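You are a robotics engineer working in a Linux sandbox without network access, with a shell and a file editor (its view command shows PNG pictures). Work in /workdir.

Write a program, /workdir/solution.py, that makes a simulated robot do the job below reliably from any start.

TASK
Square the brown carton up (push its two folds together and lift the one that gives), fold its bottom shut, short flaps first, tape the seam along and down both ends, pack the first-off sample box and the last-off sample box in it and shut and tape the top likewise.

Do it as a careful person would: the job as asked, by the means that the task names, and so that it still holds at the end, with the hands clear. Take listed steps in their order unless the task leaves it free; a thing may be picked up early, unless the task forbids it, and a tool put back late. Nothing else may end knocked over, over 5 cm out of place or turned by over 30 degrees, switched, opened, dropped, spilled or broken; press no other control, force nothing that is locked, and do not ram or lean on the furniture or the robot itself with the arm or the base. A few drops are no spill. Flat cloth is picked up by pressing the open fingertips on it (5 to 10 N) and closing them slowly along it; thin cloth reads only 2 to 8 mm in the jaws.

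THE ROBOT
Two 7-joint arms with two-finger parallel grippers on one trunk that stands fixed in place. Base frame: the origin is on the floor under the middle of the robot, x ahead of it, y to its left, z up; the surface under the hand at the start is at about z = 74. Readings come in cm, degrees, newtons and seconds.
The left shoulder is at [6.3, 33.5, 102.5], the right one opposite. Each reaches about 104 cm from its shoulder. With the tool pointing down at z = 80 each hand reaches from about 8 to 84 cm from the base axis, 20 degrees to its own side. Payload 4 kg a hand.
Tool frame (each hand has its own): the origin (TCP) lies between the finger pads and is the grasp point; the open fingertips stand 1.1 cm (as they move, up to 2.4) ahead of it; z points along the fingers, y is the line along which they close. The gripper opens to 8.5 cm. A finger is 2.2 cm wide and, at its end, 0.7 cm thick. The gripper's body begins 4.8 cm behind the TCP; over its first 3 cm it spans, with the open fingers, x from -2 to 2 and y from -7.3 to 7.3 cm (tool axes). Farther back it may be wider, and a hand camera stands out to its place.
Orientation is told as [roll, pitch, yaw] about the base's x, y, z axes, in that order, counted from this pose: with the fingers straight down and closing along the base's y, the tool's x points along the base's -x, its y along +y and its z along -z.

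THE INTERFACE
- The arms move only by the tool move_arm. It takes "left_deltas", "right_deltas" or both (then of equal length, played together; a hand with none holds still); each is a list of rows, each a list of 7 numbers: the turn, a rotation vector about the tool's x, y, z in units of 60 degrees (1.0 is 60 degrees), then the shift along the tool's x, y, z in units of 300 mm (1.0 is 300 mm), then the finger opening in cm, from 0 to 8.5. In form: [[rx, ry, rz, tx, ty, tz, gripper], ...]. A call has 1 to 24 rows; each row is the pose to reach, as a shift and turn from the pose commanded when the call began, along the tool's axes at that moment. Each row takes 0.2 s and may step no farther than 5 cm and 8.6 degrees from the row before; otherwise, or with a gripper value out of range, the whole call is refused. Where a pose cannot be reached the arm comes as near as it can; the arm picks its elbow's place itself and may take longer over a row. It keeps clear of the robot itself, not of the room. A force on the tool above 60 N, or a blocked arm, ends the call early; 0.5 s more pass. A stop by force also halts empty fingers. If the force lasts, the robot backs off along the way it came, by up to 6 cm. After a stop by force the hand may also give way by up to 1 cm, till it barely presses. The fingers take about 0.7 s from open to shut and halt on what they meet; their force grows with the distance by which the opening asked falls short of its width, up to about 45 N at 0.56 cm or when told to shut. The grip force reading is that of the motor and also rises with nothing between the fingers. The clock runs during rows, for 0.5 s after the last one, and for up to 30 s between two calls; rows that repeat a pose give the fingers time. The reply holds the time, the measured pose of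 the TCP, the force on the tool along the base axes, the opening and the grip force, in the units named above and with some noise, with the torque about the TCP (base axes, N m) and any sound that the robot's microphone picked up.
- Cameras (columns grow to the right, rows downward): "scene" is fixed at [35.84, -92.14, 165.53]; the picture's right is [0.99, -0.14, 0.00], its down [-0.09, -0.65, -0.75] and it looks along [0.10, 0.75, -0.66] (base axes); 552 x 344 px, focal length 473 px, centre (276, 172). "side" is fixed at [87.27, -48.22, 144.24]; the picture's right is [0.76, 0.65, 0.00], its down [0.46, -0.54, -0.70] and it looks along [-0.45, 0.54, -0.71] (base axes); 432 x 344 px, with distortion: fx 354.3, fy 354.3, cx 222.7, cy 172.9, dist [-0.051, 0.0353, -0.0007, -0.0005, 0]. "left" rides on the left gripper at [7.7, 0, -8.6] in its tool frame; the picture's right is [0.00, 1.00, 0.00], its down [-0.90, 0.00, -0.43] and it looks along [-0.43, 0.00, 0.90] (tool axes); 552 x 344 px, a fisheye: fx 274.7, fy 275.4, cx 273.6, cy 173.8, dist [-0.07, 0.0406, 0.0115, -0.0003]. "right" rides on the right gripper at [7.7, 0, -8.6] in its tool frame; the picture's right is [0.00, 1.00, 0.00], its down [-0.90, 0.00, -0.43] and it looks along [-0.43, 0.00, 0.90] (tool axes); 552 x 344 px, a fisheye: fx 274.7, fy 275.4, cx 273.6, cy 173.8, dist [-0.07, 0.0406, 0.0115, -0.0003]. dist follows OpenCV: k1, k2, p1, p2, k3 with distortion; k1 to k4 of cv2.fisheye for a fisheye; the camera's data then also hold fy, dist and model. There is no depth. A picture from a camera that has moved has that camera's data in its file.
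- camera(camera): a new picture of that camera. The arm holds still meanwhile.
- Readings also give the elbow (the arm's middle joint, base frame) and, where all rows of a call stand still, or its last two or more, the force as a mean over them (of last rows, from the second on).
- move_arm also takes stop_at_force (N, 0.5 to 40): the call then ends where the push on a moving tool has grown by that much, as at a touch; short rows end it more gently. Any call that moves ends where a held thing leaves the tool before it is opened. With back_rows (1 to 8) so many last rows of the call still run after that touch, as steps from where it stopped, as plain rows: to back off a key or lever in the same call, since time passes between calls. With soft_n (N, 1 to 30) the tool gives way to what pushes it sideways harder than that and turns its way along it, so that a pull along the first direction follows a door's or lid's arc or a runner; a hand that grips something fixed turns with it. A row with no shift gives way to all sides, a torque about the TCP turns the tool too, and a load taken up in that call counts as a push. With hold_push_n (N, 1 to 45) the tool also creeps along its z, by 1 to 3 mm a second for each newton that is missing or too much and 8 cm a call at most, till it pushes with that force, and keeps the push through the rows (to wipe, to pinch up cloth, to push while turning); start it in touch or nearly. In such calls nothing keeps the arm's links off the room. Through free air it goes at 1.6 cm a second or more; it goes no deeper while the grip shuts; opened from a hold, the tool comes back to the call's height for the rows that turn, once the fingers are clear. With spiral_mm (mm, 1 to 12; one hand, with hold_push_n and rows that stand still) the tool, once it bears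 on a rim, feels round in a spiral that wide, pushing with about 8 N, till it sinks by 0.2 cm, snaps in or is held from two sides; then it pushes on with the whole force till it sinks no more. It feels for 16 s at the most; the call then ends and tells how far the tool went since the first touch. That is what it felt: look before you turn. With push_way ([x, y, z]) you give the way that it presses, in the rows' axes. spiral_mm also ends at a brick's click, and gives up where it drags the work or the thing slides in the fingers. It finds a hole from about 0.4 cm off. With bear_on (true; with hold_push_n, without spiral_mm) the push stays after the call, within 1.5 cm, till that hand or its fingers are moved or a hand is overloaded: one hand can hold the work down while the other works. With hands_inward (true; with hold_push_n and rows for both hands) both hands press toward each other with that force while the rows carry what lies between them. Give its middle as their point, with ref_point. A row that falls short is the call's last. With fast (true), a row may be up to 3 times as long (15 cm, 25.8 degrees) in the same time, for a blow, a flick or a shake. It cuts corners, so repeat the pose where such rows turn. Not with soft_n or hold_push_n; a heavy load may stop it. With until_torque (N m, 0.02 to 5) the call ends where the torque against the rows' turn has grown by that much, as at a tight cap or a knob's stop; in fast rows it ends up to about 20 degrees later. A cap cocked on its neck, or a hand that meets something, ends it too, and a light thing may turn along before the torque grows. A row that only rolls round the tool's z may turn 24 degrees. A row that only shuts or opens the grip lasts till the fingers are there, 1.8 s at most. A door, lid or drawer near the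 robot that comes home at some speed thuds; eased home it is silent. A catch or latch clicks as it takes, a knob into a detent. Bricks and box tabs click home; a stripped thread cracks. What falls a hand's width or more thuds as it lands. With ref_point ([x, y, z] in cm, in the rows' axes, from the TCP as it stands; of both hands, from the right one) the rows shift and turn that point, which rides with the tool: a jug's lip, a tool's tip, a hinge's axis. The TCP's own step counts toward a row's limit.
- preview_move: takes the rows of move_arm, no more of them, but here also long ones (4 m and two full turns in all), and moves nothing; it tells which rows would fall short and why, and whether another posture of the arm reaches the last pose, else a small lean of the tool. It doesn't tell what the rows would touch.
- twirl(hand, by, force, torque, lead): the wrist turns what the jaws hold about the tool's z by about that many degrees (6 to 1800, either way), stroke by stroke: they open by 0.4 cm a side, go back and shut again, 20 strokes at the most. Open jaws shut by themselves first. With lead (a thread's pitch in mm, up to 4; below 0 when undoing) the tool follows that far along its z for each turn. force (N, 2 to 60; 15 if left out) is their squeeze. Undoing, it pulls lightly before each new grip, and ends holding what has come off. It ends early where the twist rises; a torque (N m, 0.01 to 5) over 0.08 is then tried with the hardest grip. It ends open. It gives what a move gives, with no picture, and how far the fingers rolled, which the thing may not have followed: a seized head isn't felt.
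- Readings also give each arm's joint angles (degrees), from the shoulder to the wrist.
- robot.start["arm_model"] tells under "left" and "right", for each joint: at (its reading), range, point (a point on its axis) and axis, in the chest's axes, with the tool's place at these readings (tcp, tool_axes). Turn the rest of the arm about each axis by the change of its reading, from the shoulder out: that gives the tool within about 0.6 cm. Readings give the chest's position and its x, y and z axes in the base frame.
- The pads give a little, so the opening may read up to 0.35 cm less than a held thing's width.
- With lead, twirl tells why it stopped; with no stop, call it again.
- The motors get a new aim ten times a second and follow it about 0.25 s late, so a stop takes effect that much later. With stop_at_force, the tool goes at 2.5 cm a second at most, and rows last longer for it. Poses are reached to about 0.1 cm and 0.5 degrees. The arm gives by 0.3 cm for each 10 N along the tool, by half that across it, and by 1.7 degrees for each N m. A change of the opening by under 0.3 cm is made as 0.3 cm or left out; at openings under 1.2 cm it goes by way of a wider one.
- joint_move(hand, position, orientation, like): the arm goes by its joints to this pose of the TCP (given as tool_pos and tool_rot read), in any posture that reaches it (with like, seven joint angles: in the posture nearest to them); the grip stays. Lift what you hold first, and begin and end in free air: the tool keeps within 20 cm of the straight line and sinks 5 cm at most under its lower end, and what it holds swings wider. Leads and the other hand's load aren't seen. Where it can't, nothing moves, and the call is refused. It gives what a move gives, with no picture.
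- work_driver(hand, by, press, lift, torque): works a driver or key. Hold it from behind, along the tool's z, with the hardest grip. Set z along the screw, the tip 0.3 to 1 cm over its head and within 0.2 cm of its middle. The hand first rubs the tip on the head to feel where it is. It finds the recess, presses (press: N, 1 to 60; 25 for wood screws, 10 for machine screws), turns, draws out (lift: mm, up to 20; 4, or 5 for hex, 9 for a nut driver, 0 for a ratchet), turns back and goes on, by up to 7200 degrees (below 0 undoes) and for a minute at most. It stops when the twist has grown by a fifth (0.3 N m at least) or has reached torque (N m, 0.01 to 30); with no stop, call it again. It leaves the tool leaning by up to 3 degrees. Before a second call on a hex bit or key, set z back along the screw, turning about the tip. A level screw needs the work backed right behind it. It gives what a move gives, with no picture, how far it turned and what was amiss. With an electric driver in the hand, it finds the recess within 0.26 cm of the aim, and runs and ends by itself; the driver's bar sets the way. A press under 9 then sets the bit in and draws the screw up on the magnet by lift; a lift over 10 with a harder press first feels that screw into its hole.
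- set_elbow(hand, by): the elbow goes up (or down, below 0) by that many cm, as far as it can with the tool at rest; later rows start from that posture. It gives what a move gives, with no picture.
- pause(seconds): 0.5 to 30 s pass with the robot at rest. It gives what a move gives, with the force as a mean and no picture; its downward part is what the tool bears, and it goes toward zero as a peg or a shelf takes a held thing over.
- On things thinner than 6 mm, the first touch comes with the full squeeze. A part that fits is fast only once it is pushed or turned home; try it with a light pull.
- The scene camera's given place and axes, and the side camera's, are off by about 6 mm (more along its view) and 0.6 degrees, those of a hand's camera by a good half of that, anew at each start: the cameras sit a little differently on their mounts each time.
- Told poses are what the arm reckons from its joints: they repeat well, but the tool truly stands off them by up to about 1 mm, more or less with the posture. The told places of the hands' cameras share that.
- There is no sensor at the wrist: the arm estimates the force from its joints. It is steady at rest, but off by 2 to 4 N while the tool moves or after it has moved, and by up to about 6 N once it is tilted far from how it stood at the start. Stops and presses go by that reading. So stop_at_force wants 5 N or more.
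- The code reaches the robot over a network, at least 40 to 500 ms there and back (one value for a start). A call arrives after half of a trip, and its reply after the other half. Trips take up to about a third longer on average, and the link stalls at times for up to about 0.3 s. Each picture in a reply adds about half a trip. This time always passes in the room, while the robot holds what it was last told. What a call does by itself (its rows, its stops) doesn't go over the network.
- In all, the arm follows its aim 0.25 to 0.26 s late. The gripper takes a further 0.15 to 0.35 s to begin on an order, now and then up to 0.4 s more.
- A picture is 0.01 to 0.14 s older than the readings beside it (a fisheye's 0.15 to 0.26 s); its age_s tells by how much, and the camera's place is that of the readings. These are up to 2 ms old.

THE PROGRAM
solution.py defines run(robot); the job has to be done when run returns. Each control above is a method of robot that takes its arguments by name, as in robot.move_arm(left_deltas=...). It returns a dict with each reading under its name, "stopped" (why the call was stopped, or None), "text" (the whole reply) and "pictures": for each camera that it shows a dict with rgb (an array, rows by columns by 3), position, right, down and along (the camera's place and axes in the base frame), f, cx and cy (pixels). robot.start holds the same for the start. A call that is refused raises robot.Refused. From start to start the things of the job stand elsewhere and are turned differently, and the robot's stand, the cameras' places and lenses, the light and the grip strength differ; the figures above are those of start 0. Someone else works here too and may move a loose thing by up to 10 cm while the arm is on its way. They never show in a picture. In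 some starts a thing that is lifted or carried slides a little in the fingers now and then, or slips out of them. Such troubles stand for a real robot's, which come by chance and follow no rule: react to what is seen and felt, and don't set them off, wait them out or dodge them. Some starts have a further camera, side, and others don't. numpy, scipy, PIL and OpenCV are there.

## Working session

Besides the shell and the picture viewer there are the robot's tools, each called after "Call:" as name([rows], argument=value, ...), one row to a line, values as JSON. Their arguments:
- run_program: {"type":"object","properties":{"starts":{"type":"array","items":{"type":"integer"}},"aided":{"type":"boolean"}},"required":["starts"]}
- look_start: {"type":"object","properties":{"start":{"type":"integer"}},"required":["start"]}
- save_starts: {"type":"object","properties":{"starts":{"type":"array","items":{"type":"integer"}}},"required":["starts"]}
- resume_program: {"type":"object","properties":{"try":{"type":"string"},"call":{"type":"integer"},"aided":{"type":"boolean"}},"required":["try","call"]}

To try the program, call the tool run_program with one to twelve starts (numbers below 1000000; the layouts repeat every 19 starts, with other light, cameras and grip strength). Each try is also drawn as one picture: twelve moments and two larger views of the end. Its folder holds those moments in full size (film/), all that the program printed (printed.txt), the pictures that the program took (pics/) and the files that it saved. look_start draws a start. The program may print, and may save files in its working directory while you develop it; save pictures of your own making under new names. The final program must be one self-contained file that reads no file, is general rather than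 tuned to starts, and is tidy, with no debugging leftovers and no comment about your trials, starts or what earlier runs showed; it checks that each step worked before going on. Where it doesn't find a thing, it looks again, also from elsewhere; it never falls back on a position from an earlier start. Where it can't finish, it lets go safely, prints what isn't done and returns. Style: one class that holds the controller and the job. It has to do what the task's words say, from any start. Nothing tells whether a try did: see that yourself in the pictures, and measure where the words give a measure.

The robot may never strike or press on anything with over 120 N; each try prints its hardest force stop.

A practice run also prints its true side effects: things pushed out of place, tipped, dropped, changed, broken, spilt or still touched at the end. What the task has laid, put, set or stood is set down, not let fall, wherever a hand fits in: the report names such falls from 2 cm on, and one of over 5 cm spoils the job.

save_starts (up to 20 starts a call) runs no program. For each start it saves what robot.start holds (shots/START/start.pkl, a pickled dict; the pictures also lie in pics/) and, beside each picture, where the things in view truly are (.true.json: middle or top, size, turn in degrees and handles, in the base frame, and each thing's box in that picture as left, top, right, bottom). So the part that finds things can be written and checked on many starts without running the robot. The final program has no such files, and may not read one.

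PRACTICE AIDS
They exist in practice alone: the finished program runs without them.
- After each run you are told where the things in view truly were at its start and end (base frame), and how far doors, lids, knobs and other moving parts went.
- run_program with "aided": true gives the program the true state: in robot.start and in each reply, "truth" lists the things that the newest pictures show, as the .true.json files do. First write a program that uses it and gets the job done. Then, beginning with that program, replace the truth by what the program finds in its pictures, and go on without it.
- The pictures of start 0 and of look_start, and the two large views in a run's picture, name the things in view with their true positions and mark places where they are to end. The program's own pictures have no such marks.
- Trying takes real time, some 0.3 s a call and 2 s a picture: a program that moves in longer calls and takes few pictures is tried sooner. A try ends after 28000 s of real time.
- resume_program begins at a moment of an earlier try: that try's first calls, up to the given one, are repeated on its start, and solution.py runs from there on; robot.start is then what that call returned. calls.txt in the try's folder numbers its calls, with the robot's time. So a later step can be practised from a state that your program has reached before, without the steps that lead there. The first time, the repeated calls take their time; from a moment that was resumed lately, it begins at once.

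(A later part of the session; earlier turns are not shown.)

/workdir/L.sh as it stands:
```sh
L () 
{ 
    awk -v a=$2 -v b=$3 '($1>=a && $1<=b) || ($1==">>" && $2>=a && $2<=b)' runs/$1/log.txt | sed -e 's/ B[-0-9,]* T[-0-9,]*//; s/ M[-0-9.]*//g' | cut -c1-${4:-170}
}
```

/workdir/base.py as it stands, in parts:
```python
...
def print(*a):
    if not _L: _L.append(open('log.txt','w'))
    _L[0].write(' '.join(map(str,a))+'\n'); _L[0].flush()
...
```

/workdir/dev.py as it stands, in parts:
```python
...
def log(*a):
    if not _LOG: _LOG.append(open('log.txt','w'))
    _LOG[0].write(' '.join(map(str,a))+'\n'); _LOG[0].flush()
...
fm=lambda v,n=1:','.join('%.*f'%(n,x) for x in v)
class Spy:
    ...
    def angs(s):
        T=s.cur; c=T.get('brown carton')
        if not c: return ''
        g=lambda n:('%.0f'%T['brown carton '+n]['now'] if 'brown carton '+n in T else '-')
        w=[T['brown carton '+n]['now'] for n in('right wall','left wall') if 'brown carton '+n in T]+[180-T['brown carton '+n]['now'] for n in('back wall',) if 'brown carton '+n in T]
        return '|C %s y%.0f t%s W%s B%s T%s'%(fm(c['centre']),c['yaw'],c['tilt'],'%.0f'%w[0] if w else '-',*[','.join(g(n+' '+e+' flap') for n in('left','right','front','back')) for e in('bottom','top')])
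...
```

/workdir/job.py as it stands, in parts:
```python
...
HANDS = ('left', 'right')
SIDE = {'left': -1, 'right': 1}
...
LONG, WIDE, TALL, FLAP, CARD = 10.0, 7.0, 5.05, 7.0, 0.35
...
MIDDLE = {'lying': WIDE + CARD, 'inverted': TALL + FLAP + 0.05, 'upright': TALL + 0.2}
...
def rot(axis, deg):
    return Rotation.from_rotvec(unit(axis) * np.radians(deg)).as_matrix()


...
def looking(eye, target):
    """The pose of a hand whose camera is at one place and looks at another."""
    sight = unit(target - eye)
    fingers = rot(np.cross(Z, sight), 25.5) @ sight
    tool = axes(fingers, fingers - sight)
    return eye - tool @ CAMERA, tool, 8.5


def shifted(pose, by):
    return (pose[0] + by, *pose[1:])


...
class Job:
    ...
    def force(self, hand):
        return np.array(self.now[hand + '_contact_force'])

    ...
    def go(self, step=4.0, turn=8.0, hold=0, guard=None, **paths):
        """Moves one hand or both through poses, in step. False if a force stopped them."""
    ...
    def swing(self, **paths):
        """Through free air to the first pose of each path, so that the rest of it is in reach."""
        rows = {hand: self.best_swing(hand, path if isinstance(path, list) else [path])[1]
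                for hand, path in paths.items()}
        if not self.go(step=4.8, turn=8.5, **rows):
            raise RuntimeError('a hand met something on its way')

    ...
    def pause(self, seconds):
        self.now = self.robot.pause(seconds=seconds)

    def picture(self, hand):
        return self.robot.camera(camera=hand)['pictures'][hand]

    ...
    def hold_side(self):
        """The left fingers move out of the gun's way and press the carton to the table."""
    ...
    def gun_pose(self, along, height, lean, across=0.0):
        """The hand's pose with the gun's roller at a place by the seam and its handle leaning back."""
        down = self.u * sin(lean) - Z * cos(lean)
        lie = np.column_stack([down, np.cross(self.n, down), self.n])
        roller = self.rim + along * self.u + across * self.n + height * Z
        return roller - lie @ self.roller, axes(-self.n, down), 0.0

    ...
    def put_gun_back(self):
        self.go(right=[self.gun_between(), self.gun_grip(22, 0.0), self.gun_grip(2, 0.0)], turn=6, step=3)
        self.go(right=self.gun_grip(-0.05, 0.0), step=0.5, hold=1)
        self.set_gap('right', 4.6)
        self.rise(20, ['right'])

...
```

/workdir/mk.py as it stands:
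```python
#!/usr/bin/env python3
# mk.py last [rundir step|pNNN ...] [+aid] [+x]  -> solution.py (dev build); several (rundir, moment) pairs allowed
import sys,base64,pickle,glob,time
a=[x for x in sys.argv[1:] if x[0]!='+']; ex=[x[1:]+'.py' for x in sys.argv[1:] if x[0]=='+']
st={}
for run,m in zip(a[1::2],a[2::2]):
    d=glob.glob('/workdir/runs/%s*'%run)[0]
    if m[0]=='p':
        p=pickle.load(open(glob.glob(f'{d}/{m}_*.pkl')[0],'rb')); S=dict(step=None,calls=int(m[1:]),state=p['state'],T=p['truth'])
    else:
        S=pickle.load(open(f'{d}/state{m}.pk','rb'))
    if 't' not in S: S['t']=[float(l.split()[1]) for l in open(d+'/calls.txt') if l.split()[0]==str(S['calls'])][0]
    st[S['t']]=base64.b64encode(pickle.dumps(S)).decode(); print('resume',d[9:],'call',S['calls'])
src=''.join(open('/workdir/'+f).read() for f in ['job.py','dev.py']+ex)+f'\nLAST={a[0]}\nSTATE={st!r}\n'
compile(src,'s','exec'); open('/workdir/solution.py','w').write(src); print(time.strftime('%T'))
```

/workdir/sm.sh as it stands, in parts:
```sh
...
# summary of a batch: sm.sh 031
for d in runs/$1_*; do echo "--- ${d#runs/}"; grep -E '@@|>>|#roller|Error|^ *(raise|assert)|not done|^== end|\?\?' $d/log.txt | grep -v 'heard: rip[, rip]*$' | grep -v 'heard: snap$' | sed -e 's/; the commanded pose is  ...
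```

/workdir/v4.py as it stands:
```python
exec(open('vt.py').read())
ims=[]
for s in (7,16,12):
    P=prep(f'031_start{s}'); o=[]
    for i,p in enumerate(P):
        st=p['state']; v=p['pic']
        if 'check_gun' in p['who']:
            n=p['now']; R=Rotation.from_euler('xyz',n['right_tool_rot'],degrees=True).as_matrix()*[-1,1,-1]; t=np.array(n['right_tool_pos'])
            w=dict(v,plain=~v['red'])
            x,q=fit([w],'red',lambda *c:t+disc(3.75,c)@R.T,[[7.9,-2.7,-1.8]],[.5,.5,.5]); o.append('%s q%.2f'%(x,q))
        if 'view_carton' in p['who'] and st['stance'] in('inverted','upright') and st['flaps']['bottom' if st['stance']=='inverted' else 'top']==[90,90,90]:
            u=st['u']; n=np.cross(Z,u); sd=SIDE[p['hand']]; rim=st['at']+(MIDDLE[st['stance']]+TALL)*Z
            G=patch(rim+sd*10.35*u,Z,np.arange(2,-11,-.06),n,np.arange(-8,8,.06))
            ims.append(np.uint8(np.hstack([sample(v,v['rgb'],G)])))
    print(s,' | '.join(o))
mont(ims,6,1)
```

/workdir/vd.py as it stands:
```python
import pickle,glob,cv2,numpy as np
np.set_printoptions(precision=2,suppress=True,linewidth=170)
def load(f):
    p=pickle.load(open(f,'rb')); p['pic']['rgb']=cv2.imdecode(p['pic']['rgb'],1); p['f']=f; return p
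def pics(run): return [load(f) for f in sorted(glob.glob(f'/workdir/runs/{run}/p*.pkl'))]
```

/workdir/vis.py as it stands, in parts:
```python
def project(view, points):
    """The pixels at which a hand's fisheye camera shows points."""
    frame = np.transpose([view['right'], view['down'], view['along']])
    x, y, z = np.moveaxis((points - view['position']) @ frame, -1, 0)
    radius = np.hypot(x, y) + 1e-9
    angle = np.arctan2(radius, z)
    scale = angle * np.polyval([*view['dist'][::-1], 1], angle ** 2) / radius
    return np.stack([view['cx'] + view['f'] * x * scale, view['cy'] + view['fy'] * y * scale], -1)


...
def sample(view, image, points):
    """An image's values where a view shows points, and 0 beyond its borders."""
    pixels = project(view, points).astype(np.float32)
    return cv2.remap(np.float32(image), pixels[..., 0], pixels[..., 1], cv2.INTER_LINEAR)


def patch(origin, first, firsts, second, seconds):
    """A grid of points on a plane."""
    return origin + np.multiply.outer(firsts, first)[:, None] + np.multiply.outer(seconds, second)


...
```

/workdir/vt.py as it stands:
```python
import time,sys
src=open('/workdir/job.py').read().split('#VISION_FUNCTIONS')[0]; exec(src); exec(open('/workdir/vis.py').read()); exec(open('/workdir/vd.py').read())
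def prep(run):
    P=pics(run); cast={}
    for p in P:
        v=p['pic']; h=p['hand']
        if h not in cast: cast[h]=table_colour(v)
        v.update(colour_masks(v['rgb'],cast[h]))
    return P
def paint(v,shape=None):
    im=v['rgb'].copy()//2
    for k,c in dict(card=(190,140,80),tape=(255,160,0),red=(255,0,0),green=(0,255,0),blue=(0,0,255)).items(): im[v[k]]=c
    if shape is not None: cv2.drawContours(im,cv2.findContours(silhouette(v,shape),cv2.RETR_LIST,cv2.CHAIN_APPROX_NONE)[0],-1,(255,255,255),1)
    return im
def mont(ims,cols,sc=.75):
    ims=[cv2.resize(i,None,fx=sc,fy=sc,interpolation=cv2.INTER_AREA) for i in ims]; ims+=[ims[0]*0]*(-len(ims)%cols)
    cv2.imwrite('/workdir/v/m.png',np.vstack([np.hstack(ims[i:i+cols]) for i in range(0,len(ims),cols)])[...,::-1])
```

View /workdir/v/m.png

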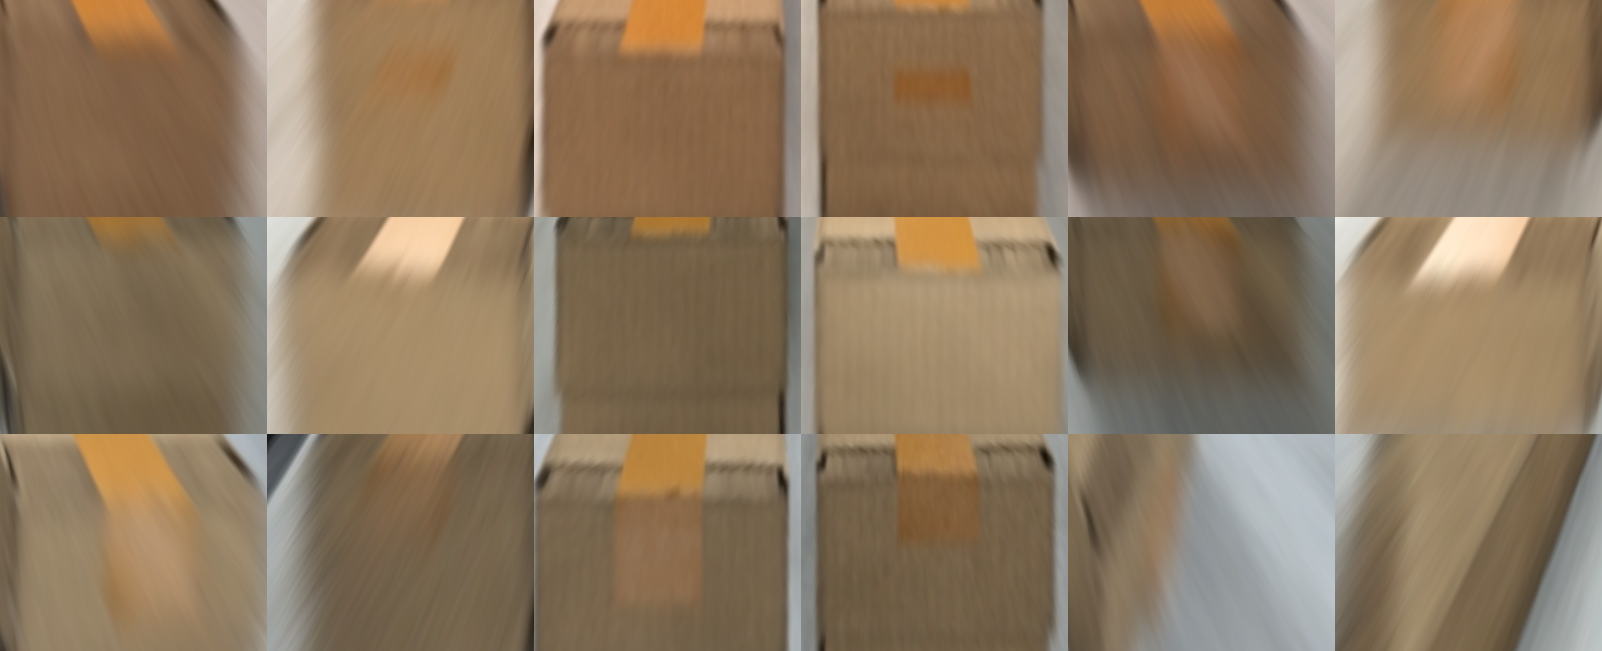

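```bash
cd /workdir && python3 - <<'E'
exec(open('vt.py').read())
ims=[]
for s,ns in ((7,(188,189,200,201)),(16,(179,180,191,192))):
    for n in ns:
        p=load(glob.glob(f'runs/031_start{s}/p{n}*.pkl')[0]); ims.append(cv2.resize(p['pic']['rgb'][30:200,160:380],None,fx=1.85,fy=1.85,interpolation=cv2.INTER_CUBIC))
mont(ims,4,1)
E
ls runs/031_start16/film; for s in 7 16 12; do echo $s; grep -E ' (tape|press|bear):|#roller' runs/031_start$s/log.txt | grep -v '|l ' | sed -e 's/|C.*//' | cut -c1-90 | sed -n '3,32p' | awk '{printf "%s ; ", $0} END {print ""}' | sed -e 's/  */ /g; s/tape:[0-9]* //g; s/heard: //g; s/rip[, ]*/r/g; s/ t[0-9]* |r//g'; done
```

```text
00_0s.png
01_37s.png
02_60s.png
03_99s.png
04_127s.png
05_186s.png
06_240s.png
07_337s.png
08_420s.png
09_592s.png
10_693s.png
11_775s.png
7
149 54.9,6.0,105.8 F-0,1,-2 g2.21 M0.05 ; 150 press:272 54.5,5.7,105.7 F2,3,-3 g2.21 M0.72 ; 151 51.9,4.3,111.1 F1,3,5 g2.21 M0.07 ; >> 151 r; 152 50.2,3.3,111.0 F1,2,5 g2.21 M0.11 ; >> 152 r; 160 38.5,-3.5,110.0 F-2,1,-2 g2.21 M-0.29 ; >> 160 rrrr; 161 27.4,-10.0,107.2 F-2,1,-3 g2.28 M-0.30 ; 162 23.1,-12.5,103.5 F-1,-1,-3 g2.32 M-0.65 ; 163 23.1,-12.5,100.6 F-1,-2,-2 g2.32 M-0.56 ; 164 26.2,-10.6,103.4 F-4,-4,-2 g2.32 M-0.56 ; >> 164 snap, rsnap ; 165 27.0,-10.2,112.6 F-1,0,-5 g2.21 M0.06 ; 167 39.0,-17.1,113.7 F0,0,-3 g2.21 M0.00 ; #roller 18.33,-3.52,-0.80 rrrrrrsnap, rsnap ; 301 45.1,-22.0,107.2 F2,1,-2 g2.21 M-0.12 ; 302 56.2,6.7,98.9 F0,0,-1 g2.21 M0.00 ; 304 55.0,6.0,98.8 F2,0,-2 g2.21 M0.18 ; 305 press:272 54.7,5.8,98.8 F3,2,-2 g2.21 M0.52 ; 306 press:272 54.6,5.8,98.9 F4,2,-3 g2.21 M0.63 ; 307 52.0,4.3,104.3 F2,1,3 g2.21 M0.05 ; >> 307 rr; 308 press:272 52.0,4.3,104.3 F2,2,6 g2.21 M0.02 ; 309 50.2,3.3,104.2 F1,1,6 g2.21 M0.09 ; >> 309 r; 316 38.5,-3.5,103.1 F-0,-2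,-1 g2.21 M-0.34 ; >> 316 rrrr; 317 27.6,-10.0,100.2 F-0,-0,-4 g2.28 M-0.32 ; >> 317 r; 
16
139 54.8,6.0,105.7 F1,-2,-6 g2.18 M-0.29 ; 140 press:272 54.5,5.9,105.8 F3,-0,-7 g2.18 M0.20 ; 141 press:272 54.5,5.8,105.7 F3,1,-7 g2.18 M0.24 ; 142 51.8,4.3,111.1 F2,-1,1 g2.18 M-0.30 ; >> 142 r; 143 50.1,3.4,111.0 F2,-2,1 g2.18 M-0.50 ; >> 143 r; >> 148 press:272 r; 151 38.5,-3.6,110.1 F2,-2,-6 g2.18 M-0.73 ; >> 151 rrr; 152 27.4,-10.1,107.3 F-1,-1,-7 g2.29 M-0.81 ; 153 23.1,-12.6,103.6 F-2,-2,-6 g2.33 M-0.87 ; 154 23.2,-12.6,100.6 F-2,-2,-8 g2.33 M-0.82 ; 155 26.3,-10.8,103.4 F-1,-5,-7 g2.33 M-0.80 ; >> 155 snap ; 156 27.0,-10.3,112.6 F-0,-1,-7 g2.18 M-0.40 ; 158 39.0,-17.2,113.8 F1,-2,-7 g2.18 M-0.27 ; #roller 18.33,-3.47,-0.80 rrrrrrsnap ; 295 45.0,-21.9,107.3 F1,-2,-7 g2.18 M-0.07 ; 296 56.1,6.8,99.0 F2,-2,-6 g2.18 M-0.24 ; 298 55.0,6.0,98.8 F-1,-1,-7 g2.18 M-0.39 ; 299 press:272 54.5,5.8,98.9 F5,2,-8 g2.18 M0.52 ; >> 299 press:272 r; 300 51.8,4.4,104.2 F3,-0,3 g2.18 M-0.32 ; >> 300 rr; 301 press:272 51.8,4.3,104.2 F2,-0,1 g2.18 M-0.37 ; 302 50.1,3.3,104.1 F2,-0,1 g2.18 M-0.34 ; >> 302 r; 310 38.5,-3.5,103.4 F2,-3,-6 g2.18 M-0.43 ; >> 310 rrrr; 
12
137 49.9,6.0,105.7 F-2,0,-3 g2.20 M-0.18 ; 138 press:272 49.5,5.8,105.8 F1,2,-3 g2.20 M0.21 ; 139 press:272 49.3,5.6,105.7 F1,2,-2 g2.20 M0.45 ; >> 139 press:272 r; 140 46.6,4.2,111.1 F-2,1,4 g2.20 M-0.15 ; >> 140 rr; 141 44.9,3.2,111.0 F-2,1,3 g2.20 M-0.35 ; >> 141 r; 149 33.3,-3.7,110.0 F-4,0,-2 g2.20 M-0.61 ; >> 149 rrr; 150 22.3,-10.1,107.1 F-4,-1,-3 g2.24 M-0.59 ; 151 18.0,-12.5,103.4 F-6,-2,-2 g2.27 M-0.59 ; 152 press:272 18.1,-12.4,103.4 F-7,-3,-2 g2.27 M-0.77 ; >> 152 press:272 r; 153 18.1,-12.4,100.4 F-7,-2,-0 g2.27 M-0.93 ; 154 21.2,-10.6,103.2 F-9,-4,-4 g2.27 M-0.88 ; >> 154 snap ; 155 21.9,-10.2,112.5 F-4,-1,-3 g2.20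 M-0.17 ; 157 33.9,-17.2,113.6 F-5,-1,-3 g2.20 M-0.25 ; #roller 18.22,-3.38,-0.80 rrrrrrrrrsnap ; 297 39.0,-36.7,104.3 F-3,-2,-4 g2.20 M0.04 ; >> 297 right hand out of reach, approached as far as the arm can: row 12 (row ; !q 297 right -18,38,18,80,150,-118,-175 ; 298 39.1,-36.2,104.2 F-4,-2,-3 g2.20 M0.11 ; >> 298 right hand out of reach, approached as far as the arm can: row 1 (row 1 ; !q 298 right -17,38,18,81,150,-117,-176 ; 300 39.3,-34.6,103.8 F-3,-1,-2 g2.20 M-0.16 ; >> 300 right hand out of reach, approached as far as the arm can: row 5 (row 5 ; !q 300 right -14,39,22,82,147,-117,-175 ; 301 39.5,-33.6,103.6 F-3,1,-3 g2.20 M-0.03 ; 
```

View /workdir/v/m.png

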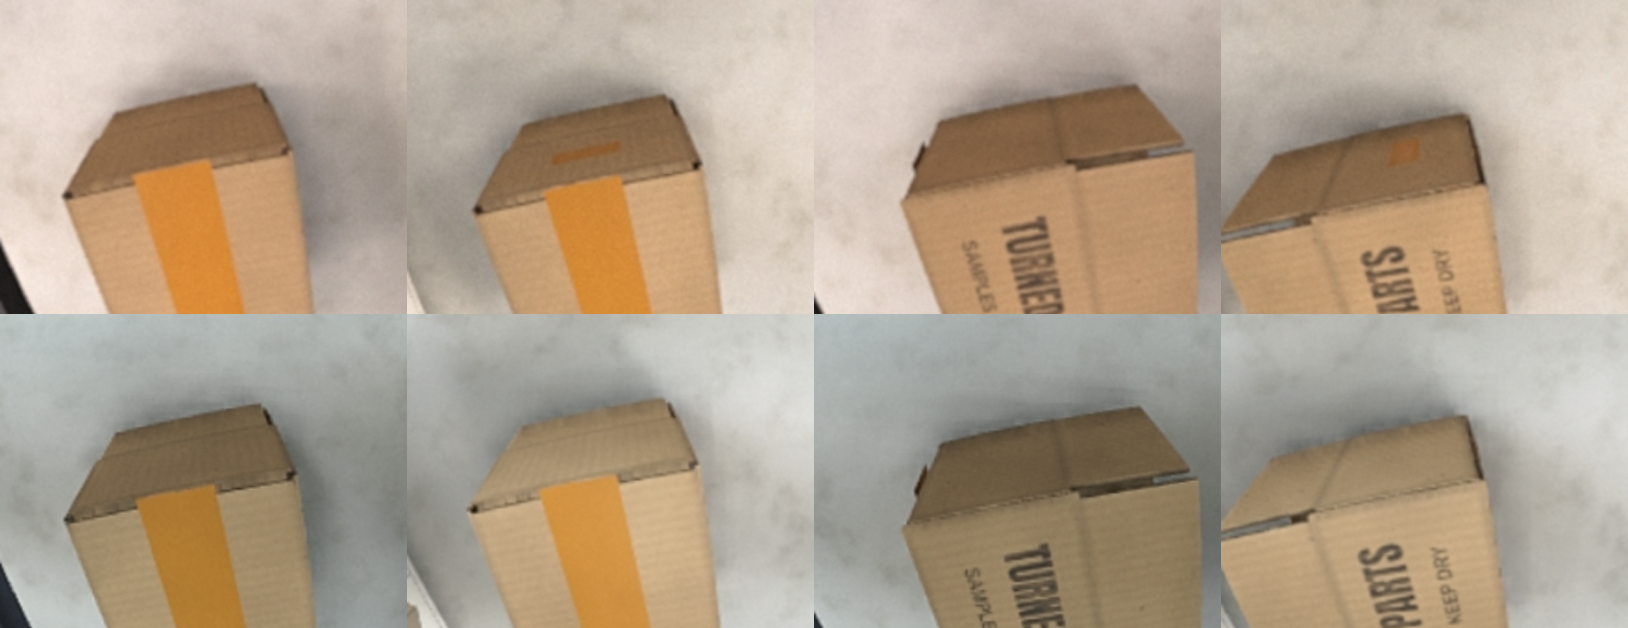

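```bash
cd /workdir
cat x.py; cat > x.py <<'E'

def EXP(s):
    def stroke(*poses, step=0.6, turn=4, hold=0):
        s.heard=''; s.go(right=[s.gun_pose(*p) for p in poses], step=step, turn=turn, hold=hold)
        n=s.now; log('   ??',poses[-1],'M%.2f'%(np.array(n['right_moment'])@s.n),'Fu%.1f Fz%.1f'%(s.force('right')@s.u,s.force('right')[2]),'g%.2f'%n['right_finger_gap'],'L',fm(s.force('left'),0),s.heard.replace('heard:',''),s.robot.angs()[:26])
    stroke((-12,-4,-5),hold=2)
    for a in np.arange(-11.5,-9.9,.15): stroke((round(a,2),-4,-5),hold=2)
    for z in (-3,-2,-1,0): stroke((-10,z,-5),hold=2)
    stroke((-10,.7,-5)); stroke((-9.6,1.05,-5),(-8,1.05,-5)); stroke((-5,1.05,-2))
    s.hold_side()
    stroke((2, 1.05, 8), (9, 1.05, 8)); stroke((10.2, 1, 5), (10.8, 0.5, 0), (11, 0, -8)); stroke((11, -0.6, -18), (11.2, -0.9, -35), (11.3, -1.2, -54),hold=2)
    for a in np.arange(11.1,9.4,-.2): stroke((round(a,2),-1.2,-54),hold=2)
    for z in (-2.2,-3.2,-4.2): stroke((9.5,z,-54),hold=2)
    for a,t in ((9.7,-50),(10,-46),(10.3,-42),(10.9,-39)): stroke((a,-4.2,t),turn=3)
    stroke((14, -4.2, -35), (16, 3, -20), step=2)
    s.go(left=shifted(s.aim['left'], 8 * Z - 4 * s.n))
    stroke((14, 4, -5, 12), step=3, turn=6)
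    s.put_gun_back()
    s.swing(**{h:looking(s.rim-SIDE[h]*25*rot(Z,55)@X+20*Z,s.rim-5*Z) for h in HANDS}); s.pause(.5)
    for h in HANDS: s.picture(h)
E
./mk.py 13 031_start7 p148 +aid +x
```

```text
def look_at(s,hand,eye,at):
    d=unit(at-eye); side=unit(np.cross(Z,d)); z=rot(side,-25.5)@d
    tool=axes(z,-np.cross(side,z)*1 if False else np.cross(side,z))
    # camera looks along -0.43x+0.9z
    best=None
    for sg in (1,-1):
        z=rot(side,sg*25.5)@d; x=(0.9*z-d)/0.43; tool=axes(z,x)
        if sg==1: best=tool
    return eye-best@np.array([7.7,0,-8.6]),best,8.5
def walls(s):
    s.rise(28)
    m=s.middle
    s.swing(left=look_at(s,'left',m+24*rot(Z,65)@X+24*Z,m),right=look_at(s,'right',m+24*rot(Z,250)@X+24*Z,m)); s.pause(.5)
    for h in HANDS: s.picture(h)
def EXP(s):
    def stroke(*poses, step=0.6, turn=4):
        s.go(right=[s.gun_pose(*pose) for pose in poses], step=step, turn=turn)
        T=s.robot.cur; txt=''
        if 'red tape gun' in T:
            t=T['red tape gun']; p,R=s.pose('right'); txt=fm(R.T@(t['centre']-p))+' '+fm(R.T@(t['handles'][0]-p))
        F=s.force('right'); log('  ##',poses[-1],'Fu %.1f Fz %.1f'%(F@s.u,F[2]),'M %.2f'%(np.array(s.now['right_moment'])@s.n),'g',s.now['right_finger_gap'],txt,s.heard[7:]); s.heard=''
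    z0=-4
    stroke((-12.2,z0,-5),step=.5); stroke((-11.5,z0,-5),step=.3);stroke((-11.1,z0,-5),step=.3); stroke((-10.8,z0,-5),step=.3)
    stroke((-10.8,-2,-5),step=.5); stroke((-10.8, 0, -5),step=.5); stroke( (-10.6, 0.7, -5), (-10, 1.05, -5), (-9, 1.05, -5), (-5, 1.05, -2),step=0.5)
    s.hold_side()
    stroke((2, 1.05, 8), (9, 1.05, 8))
    for p in [(10.2,1,5),(10.8,.5,0),(11,0,-8),(10.9,-.6,-18),(10.8,-.9,-35),(10.6,-1.2,-54),(10.6,-2.8,-54),(10.6,-4.5,-54),(10.7,-4.5,-48),(10.8,-4.5,-44),(10.9,-4.5,-40)]: stroke(p)
    stroke((14, -4.5, -35), (16, 3, -20), step=2)
    s.go(left=shifted(s.aim['left'], 8 * Z - 4 * s.n))
    stroke((14, 4, -5, 12), step=3, turn=6)
    s.put_gun_back(); walls(s)
resume runs/031_start7 call 148
16:24:58
```

Call:
resume_program(try="runs/031_start7", call=148, aided=true)

```text
start 7: the program ran to its end; ended at 398 s after 59 calls; force stops 0; side effects: none; picture: runs/032_start7/film.png
truly, at the start (base frame, cm): brown carton middle [44.9, -10.5, 74.2], turned -111.0 degrees; first-off sample box middle [49.4, 7.5, 77.4], turned -138.0 degrees; brown carton inside top [40.7, -8.9, 81.3], turned -111.0 degrees; last-off sample box middle [35.8, 7.7, 77.4], turned 58.0 degrees; brown carton back top flap middle [47.9, -26.7, 75.1], turned to 0.0 degrees (shut 90.0, open 0.0); brown carton back wall middle [39.9, -23.6, 75.1], turned to 178.0 degrees (shut 90.0, open 0.0); brown carton front top flap middle [52.9, -13.6, 74.2], turned to 0.0 degrees (shut 90.0, open 0.0); brown carton left top flap middle [53.7, -10.7, 74.8], turned to 0.0 degrees (shut 90.0, open 0.0); brown carton back bottom flap middle [31.8, -20.5, 75.1], turned to 0.0 degrees (shut 90.0, open 0.0); brown carton left bottom flap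 middle [38.3, -4.8, 74.8], turned to 0.0 degrees (shut 90.0, open 0.0); brown carton left wall middle [46.0, -7.7, 74.8], turned to 2.0 degrees (shut 90.0, open 0.0); red tape gun middle [47.2, -47.9, 76.9], turned 4.0 degrees; brown carton front bottom flap middle [36.8, -7.4, 74.2], turned to 0.0 degrees (shut 90.0, open 0.0); leaflet middle [77.4, -10.8, 87.3], turned -94.0 degrees
truly, at the end (base frame, cm): brown carton middle [39.3, 6.1, 86.1], turned -149.0 degrees; first-off sample box middle [51.1, 28.4, 77.4], turned 180.0 degrees; brown carton inside top [42.9, -0.1, 90.6], turned -149.0 degrees; last-off sample box middle [39.9, 29.9, 77.4], turned 12.0 degrees; brown carton right bottom flap middle [37.2, -3.5, 90.8], turned to 89.9 degrees (shut 90.0, open 0.0); brown carton left bottom flap middle [48.6, 3.3, 90.8], turned to 89.9 degrees (shut 90.0, open 0.0); brown carton back bottom flap middle [44.8, -3.2, 91.2], turned to 90.3 degrees (shut 90.0, open 0.0); brown carton front bottom flap middle [41.1, 3.0, 91.2], turned to 90.3 degrees (shut 90.0, open 0.0); brown carton right wall middle [34.2, -5.3, 86.1], turned to 89.8 degrees (shut 90.0, open 0.0); brown carton left wall middle [51.7, 5.1, 86.1], turned to 89.8 degrees (shut 90.0, open 0.0); brown carton back wall middle [46.6, -6.3, 86.1], turned to 90.2 degrees (shut 90.0, open 0.0); brown carton right top flap middle [34.2, -5.3, 77.9], turned to -0.0 degrees (shut 90.0, open 0.0); brown carton left top flap middle [51.7, 5.1, 77.9], turned to -0.0 degrees (shut 90.0, open 0.0); brown carton back top flap middle [46.5, -6.2, 77.5], turned to 1.2 degrees (shut 90.0, open 0.0); brown carton front top flap middle [39.3, 6.0, 77.5], turned to 0.9 degrees (shut 90.0, open 0.0); leaflet middle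 [77.4, -10.8, 87.3], turned -94.0 degrees
truly, parts that move: brown carton back top flap turns from 90 (shut) to 0 (open) degrees: 0 at the start, 0 to 1.3 on the way, 1.2 at the end; brown carton back wall turns from 90 (shut) to 0 (open) degrees: 178 at the start, 49.9 to 178 on the way, 90.2 at the end; brown carton front top flap turns from 90 (shut) to 0 (open) degrees: 0 at the start, 0 to 1 on the way, 0.9 at the end; brown carton left top flap turns from 90 (shut) to 0 (open) degrees: 0 at the start, 0 to 0 on the way, -0 at the end; brown carton back bottom flap turns from 90 (shut) to 0 (open) degrees: 0 at the start, 0 to 90.3 on the way, 90.3 at the end; brown carton left bottom flap turns from 90 (shut) to 0 (open) degrees: 0 at the start, 0 to 112.1 on the way, 89.9 at the end; brown carton left wall turns from 90 (shut) to 0 (open) degrees: 2 at the start, 2 to 130.1 on the way, 89.8 at the end; brown carton front bottom flap turns from 90 (shut) to 0 (open) degrees: 0 at the start, -0.2 to 90.3 on the way, 90.3 at the end
```

```bash
cd /workdir && cat > walls.py <<'E'
#!/usr/bin/env python3
# walls.py files... -> rectified end walls
exec(open('/workdir/vt.py').read())
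ims=[]
for f in sys.argv[1:]:
    p=load(f); st=p['state']; v=p['pic']
    u=st['u']; n=np.cross(Z,u); rim=st['at']+(MIDDLE[st['stance']]+TALL)*Z; sd=np.sign((v['position']-rim)@u)
    im=np.uint8(sample(v,v['rgb'],patch(rim+sd*10.35*u,Z,np.arange(2,-11,-.08),n,np.arange(-7.5,7.5,.08))))
    for k in range(0,11,2): im[int((2+k)/.08),:8]=255
    cv2.putText(im,f.split('/')[-2][4:]+f.split('/')[-1][:6],(0,158),0,.4,(255,255,0),1); ims.append(im)
mont(ims,min(8,len(ims)),1)
E
chmod +x walls.py; grep '??' runs/032_start7/log.txt | sed 's/np.float64//; s/|C//' | cut -c7-120; ./walls.py runs/032_start7/p*.pkl
```

```text
(-12, -4, -5) M-0.03 Fu-0.5 Fz-2.1 g2.21 L 1,2,11   39.5,6.0,86.1 y-149 t90
((-11.5), -4, -5) M0.26 Fu-1.2 Fz-1.6 g2.21 L 1,2,11   39.5,6.0,86.1 y-149 t90
((-11.35), -4, -5) M0.44 Fu-3.3 Fz-1.9 g2.21 L 0,2,11   39.5,6.0,86.1 y-149 t90
((-11.2), -4, -5) M0.60 Fu-3.6 Fz-2.7 g2.21 L 0,2,11   39.5,6.0,86.1 y-149 t90
((-11.05), -4, -5) M0.72 Fu-4.1 Fz-2.6 g2.21 L 0,2,11   39.5,6.0,86.1 y-149 t90
((-10.9), -4, -5) M0.71 Fu-3.8 Fz-2.7 g2.21 L 0,2,11  rip  39.5,6.0,86.1 y-150 t90
((-10.75), -4, -5) M0.90 Fu-4.9 Fz-2.3 g2.21 L -0,2,11   39.4,5.9,86.1 y-150 t90
((-10.6), -4, -5) M1.00 Fu-5.8 Fz-2.9 g2.21 L -1,2,11   39.4,5.9,86.1 y-150 t90
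((-10.45), -4, -5) M1.01 Fu-6.1 Fz-2.3 g2.23 L -1,1,11   39.4,5.9,86.1 y-150 t90
((-10.3), -4, -5) M0.91 Fu-6.1 Fz-2.8 g2.23 L -1,1,11   39.4,5.9,86.1 y-150 t90
((-10.15), -4, -5) M0.98 Fu-6.3 Fz-3.4 g2.28 L -1,2,11   39.4,5.9,86.1 y-150 t90
((-10.0), -4, -5) M0.94 Fu-6.1 Fz-3.0 g2.28 L -1,1,11   39.4,5.9,86.1 y-150 t90
(-10, -3, -5) M0.98 Fu-5.1 Fz-4.5 g2.28 L -1,1,11  rip  39.4,5.9,86.1 y-150 t90
(-10, -2, -5) M0.96 Fu-3.7 Fz-3.0 g2.28 L -1,1,11   39.4,5.9,86.1 y-150 t90
(-10, -1, -5) M0.75 Fu-4.0 Fz-3.4 g2.28 L -1,1,11  rip  39.4,5.9,86.1 y-150 t90
(-10, 0, -5) M1.03 Fu-5.3 Fz-2.5 g2.28 L -1,1,11   39.4,5.9,86.1 y-150 t90
(-10, 0.7, -5) M0.52 Fu-2.7 Fz-0.3 g2.28 L -1,1,11   39.4,5.9,86.1 y-150 t90
(-8, 1.05, -5) M0.24 Fu-2.4 Fz4.3 g2.21 L -1,1,11  rip, rip  39.4,5.9,86.1 y-150 t90
(-5, 1.05, -2) M0.10 Fu-1.4 Fz4.1 g2.21 L -1,1,11  rip  39.4,5.9,86.1 y-150 t90
(9, 1.05, 8) M-0.20 Fu-1.6 Fz5.7 g2.21 L 1,0,11  rip, rip, rip  39.4,5.9,86.1 y-150 t90
(11, 0, -8) M-0.34 Fu1.9 Fz-1.2 g2.21 L 1,0,11   39.4,5.9,86.1 y-150 t90
(11.3, -1.2, -54) M-0.35 Fu0.5 Fz-2.3 g2.23 L 1,-0,11   39.4,5.9,86.1 y-150 t90
((11.1), -1.2, -54) M-0.61 Fu2.7 Fz-1.4 g2.23 L 1,0,11  rip  39.4,5.9,86.1 y-150 t90
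((10.9), -1.2, -54) M-0.78 Fu4.2 Fz-0.6 g2.23 L 1,-0,11   39.4,5.9,86.1 y-150 t90
((10.7), -1.2, -54) M-0.81 Fu4.9 Fz-0.8 g2.28 L 1,0,11  rip  39.4,5.9,86.1 y-150 t90
((10.5), -1.2, -54) M-0.72 Fu4.5 Fz-1.9 g2.32 L 1,-0,11   39.4,5.9,86.1 y-150 t90
((10.3), -1.2, -54) M-0.82 Fu5.4 Fz-1.5 g2.37 L 1,-0,11   39.4,5.9,86.1 y-150 t90
((10.1), -1.2, -54) M-0.84 Fu5.7 Fz-1.7 g2.37 L 1,0,11   39.4,5.9,86.1 y-150 t90
((9.9), -1.2, -54) M-0.85 Fu6.5 Fz-1.9 g2.39 L 1,0,11   39.4,5.9,86.1 y-150 t90
((9.7), -1.2, -54) M-0.92 Fu6.9 Fz-1.5 g2.44 L 1,-0,10   39.4,5.9,86.1 y-150 t90
((9.5), -1.2, -54) M-0.89 Fu6.5 Fz-1.2 g2.48 L 1,-0,11   39.4,5.9,86.1 y-150 t90
(9.5, -2.2, -54) M-0.73 Fu5.2 Fz-1.3 g2.48 L 1,0,11  rip  39.4,5.9,86.1 y-150 t90
(9.5, -3.2, -54) M-0.74 Fu6.0 Fz-2.1 g2.48 L 1,0,11   39.4,5.9,86.1 y-150 t90
(9.5, -4.2, -54) M-0.70 Fu6.1 Fz-1.3 g2.48 L 1,0,11   39.4,5.9,86.1 y-150 t90
(9.7, -4.2, -50) M-0.52 Fu2.4 Fz-3.3 g2.48 L 2,-0,10   39.4,5.9,86.1 y-149 t90
(10, -4.2, -46) M-0.44 Fu2.7 Fz-2.4 g2.48 L 0,0,11  snap  39.4,5.9,86.1 y-149 t90
(10.3, -4.2, -42) M-0.28 Fu3.0 Fz-2.6 g2.44 L 1,-0,11   39.4,5.9,86.1 y-149 t90
(10.9, -4.2, -39) M-0.12 Fu2.4 Fz-3.4 g2.37 L 1,0,11   39.4,5.9,86.1 y-149 t90
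(16, 3, -20) M0.02 Fu1.1 Fz-5.2 g2.21 L 1,0,11   39.4,5.9,86.1 y-149 t90
(14, 4, -5, 12) M0.00 Fu-0.9 Fz-3.3 g2.21 L 0,1,-1   39.3,6.1,86.1 y-149 t90
```

View /workdir/v/m.png

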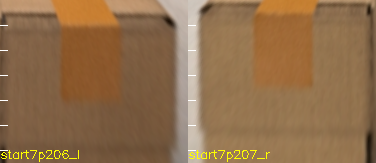

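```bash
cd /workdir
grep -h '#held' runs/0{26,27,31}*/log.txt | awk '{print $4}' | tr '\n' ' '; python3 - <<'E'
import pickle
s=pickle.load(open('/workdir/shots/0/start.pkl','rb')); print([k for k in s]); print(s['text'][-700:])
E
```

```text
27.9 28.1 27.6 27.4 31.6 31.4 31.5 31.5 30.0 24.0 25.7 26.3 25.6 25.6 25.6 26.0 23.8 23.8 24.1 24.1 24.1 24.2 27.1 26.8 27.1 27.2 26.3 27.1 ['stopped', 'text', 't', 'left_tool_pos', 'left_tool_rot', 'left_contact_force', 'left_moment', 'left_finger_gap', 'left_grasp_force', 'left_joint angles', 'left_elbow', 'right_tool_pos', 'right_tool_rot', 'right_contact_force', 'right_moment', 'right_finger_gap', 'right_grasp_force', 'right_joint angles', 'right_elbow', 'chest position', 'chest axes', 'pictures', 'arm_model']
t: 0.0
left_tool_pos: [51.23, 36.14, 101.25]
left_tool_rot: [0.0, 0.0, 0.1]
left_contact_force: [0.0, 0.0, 0.0]
left_moment: [0.0, 0.0, 0.0]
left_finger_gap: 8.51
left_grasp_force: 0.0
left_joint angles: [29.0, 26.4, 50.7, 87.4, -20.8, 76.1, -156.2]
left_elbow: [23.09, 24.39, 140.01]
right_tool_pos: [50.78, -19.34, 100.54]
right_tool_rot: [-0.1, -0.1, 0.0]
right_contact_force: [0.0, 0.0, 0.0]
right_moment: [0.0, 0.0, 0.0]
right_finger_gap: 8.51
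right_grasp_force: 0.0
right_joint angles: [-13.6, 32.1, -50.8, 82.8, 25.1, 76.8, 141.4]
right_elbow: [27.11, -38.89, 138.4]
chest position: [-0.01, 0.01, 102.48]
chest axes: [[1.0, 0.0, 0.0], [0.0, 1.0, 0.0], [0.0, 0.0, 1.0]]
```

```bash
cd /workdir && source L.sh; L 031_start10 127 132 120; L 031_start10 16 19 120; L 031_start1 30 33 120; grep -h 'fold_long_fl' runs/031_start7/log.txt | sed -n '4,8p' | cut -c1-130
```

```text
127 take_gun:641 t294 |r 55.1,-55.1,77.6 F1,-1,-1 g2.20 |C 39.6,6.2,86.1 y-150 t90 W90 || r -20,48,7,86,-7,46,36
129 take_gun:644 t296 |r 55.1,-55.0,79.2 F0,-1,-6 g2.20 |C 39.6,6.2,86.1 y-150 t90 W90 || r -20,47,7,86,-7,48,36
130 take_gun:645 t299 |r 55.1,-55.1,90.7 F0,1,-2 g0.00 |C 39.6,6.2,86.1 y-150 t90 W90 || r -20,38,8,79,-6,63,35
   >> 130 take_gun:645 stopped in row 6 (right hand): the held thing left the tool; the commanded pose is now the measur
131 take_gun:645 t300 |r 55.0,-55.1,99.8 F1,0,-0 g0.00 |C 39.6,6.2,86.1 y-150 t90 W90 || r -20,33,8,70,-5,77,34
16 take_box:340 t28 |l 36.1,14.5,79.5 F0,-1,2 g4.03 |C 39.4,-13.1,74.2 y-80 t0 W2 || l 36,31,6,123,-7,26,-81
17 take_box:341 t30 |l 36.1,14.4,79.5 F0,-1,2 g3.60 |C 39.4,-13.1,74.2 y-80 t0 W2 || l 36,31,6,123,-7,26,-81
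18 park_boxes:363 t32 |l 36.2,14.5,88.0 F-0,-1,2 g3.28 |C 39.4,-13.1,74.2 y-80 t0 W2 || l 38,19,9,118,-4,42,-83
   >> 18 park_boxes:363 stopped in row 3 (left hand): the held thing left the tool; the commanded pose is now the measur
19 park_boxes:364 t34 |l 40.0,28.5,88.0 F-0,-1,0 g3.28 |C 39.4,-13.1,74.2 y-80 t0 W2 || l 6,18,-2,120,0,42,-8
30 take_box:341 t45 |l 27.7,-16.5,79.5 F0,-1,0 g3.61 |C 46.4,3.7,74.2 y-125 t0 W2 || l 45,53,-38,84,37,55,-35
31 park_boxes:363 t46 |l 27.6,-16.5,87.9 F0,-1,-3 g3.61 |C 46.4,3.7,74.2 y-125 t0 W2 || l 44,47,-43,80,33,66,-32
32 park_boxes:364 t48 |l 38.8,5.0,88.0 F-3,-2,-0 g3.32 |C 46.4,3.7,74.2 y-125 t0 W2 || l 14,34,-39,103,26,53,-34
   >> 32 park_boxes:364 stopped in row 6 (left hand): the held thing left the tool; the commanded pose is now the measur
33 park_boxes:364 t51 |l 51.0,28.4,88.0 F-1,-1,-1 g3.32 |C 46.4,3.7,74.2 y-125 t0 W2 || l -14,34,-30,99,20,53,-24
107 fold_long_fl:581 t200 |r 36.3,-9.2,96.1 F0,-3,1 g2.99 M0.24 |C 36.6,0.3,86.1 y-91 t90 W90 B95,94,0,0 T-0,-0,1,0 || r -50,45,-6
108 fold_long_fl:582 t203 |r 36.3,-9.2,96.2 F0,-3,1 g0.37 M0.26 |C 36.5,0.3,86.1 y-91 t90 W90 B95,94,-0,0 T-0,-0,1,0 || r -50,45,-
109 fold_long_fl:583 t205 |r 40.1,-9.3,94.5 F1,0,3 g0.37 M-0.18 |C 36.6,0.3,86.2 y-91 t90 W90 B95,94,49,0 T-0,-0,1,0 || r -30,54,-
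110 fold_long_fl:584 t208 |l 53.5,-0.1,97.0 F-1,-1,-2 g8.51 M0.04 |C 36.7,0.2,86.2 y-91 t90 W90 B86,87,49,0 T-0,-0,1,0 || l 18,45,
111 fold_long_fl:585 t210 |l 45.4,0.2,92.6 F1,1,2 g8.51 M0.05 |r 41.1,-9.4,92.8 F-2,1,3 g0.37 M-0.28 |C 36.3,0.1,86.2 y-90 t90 W90
```

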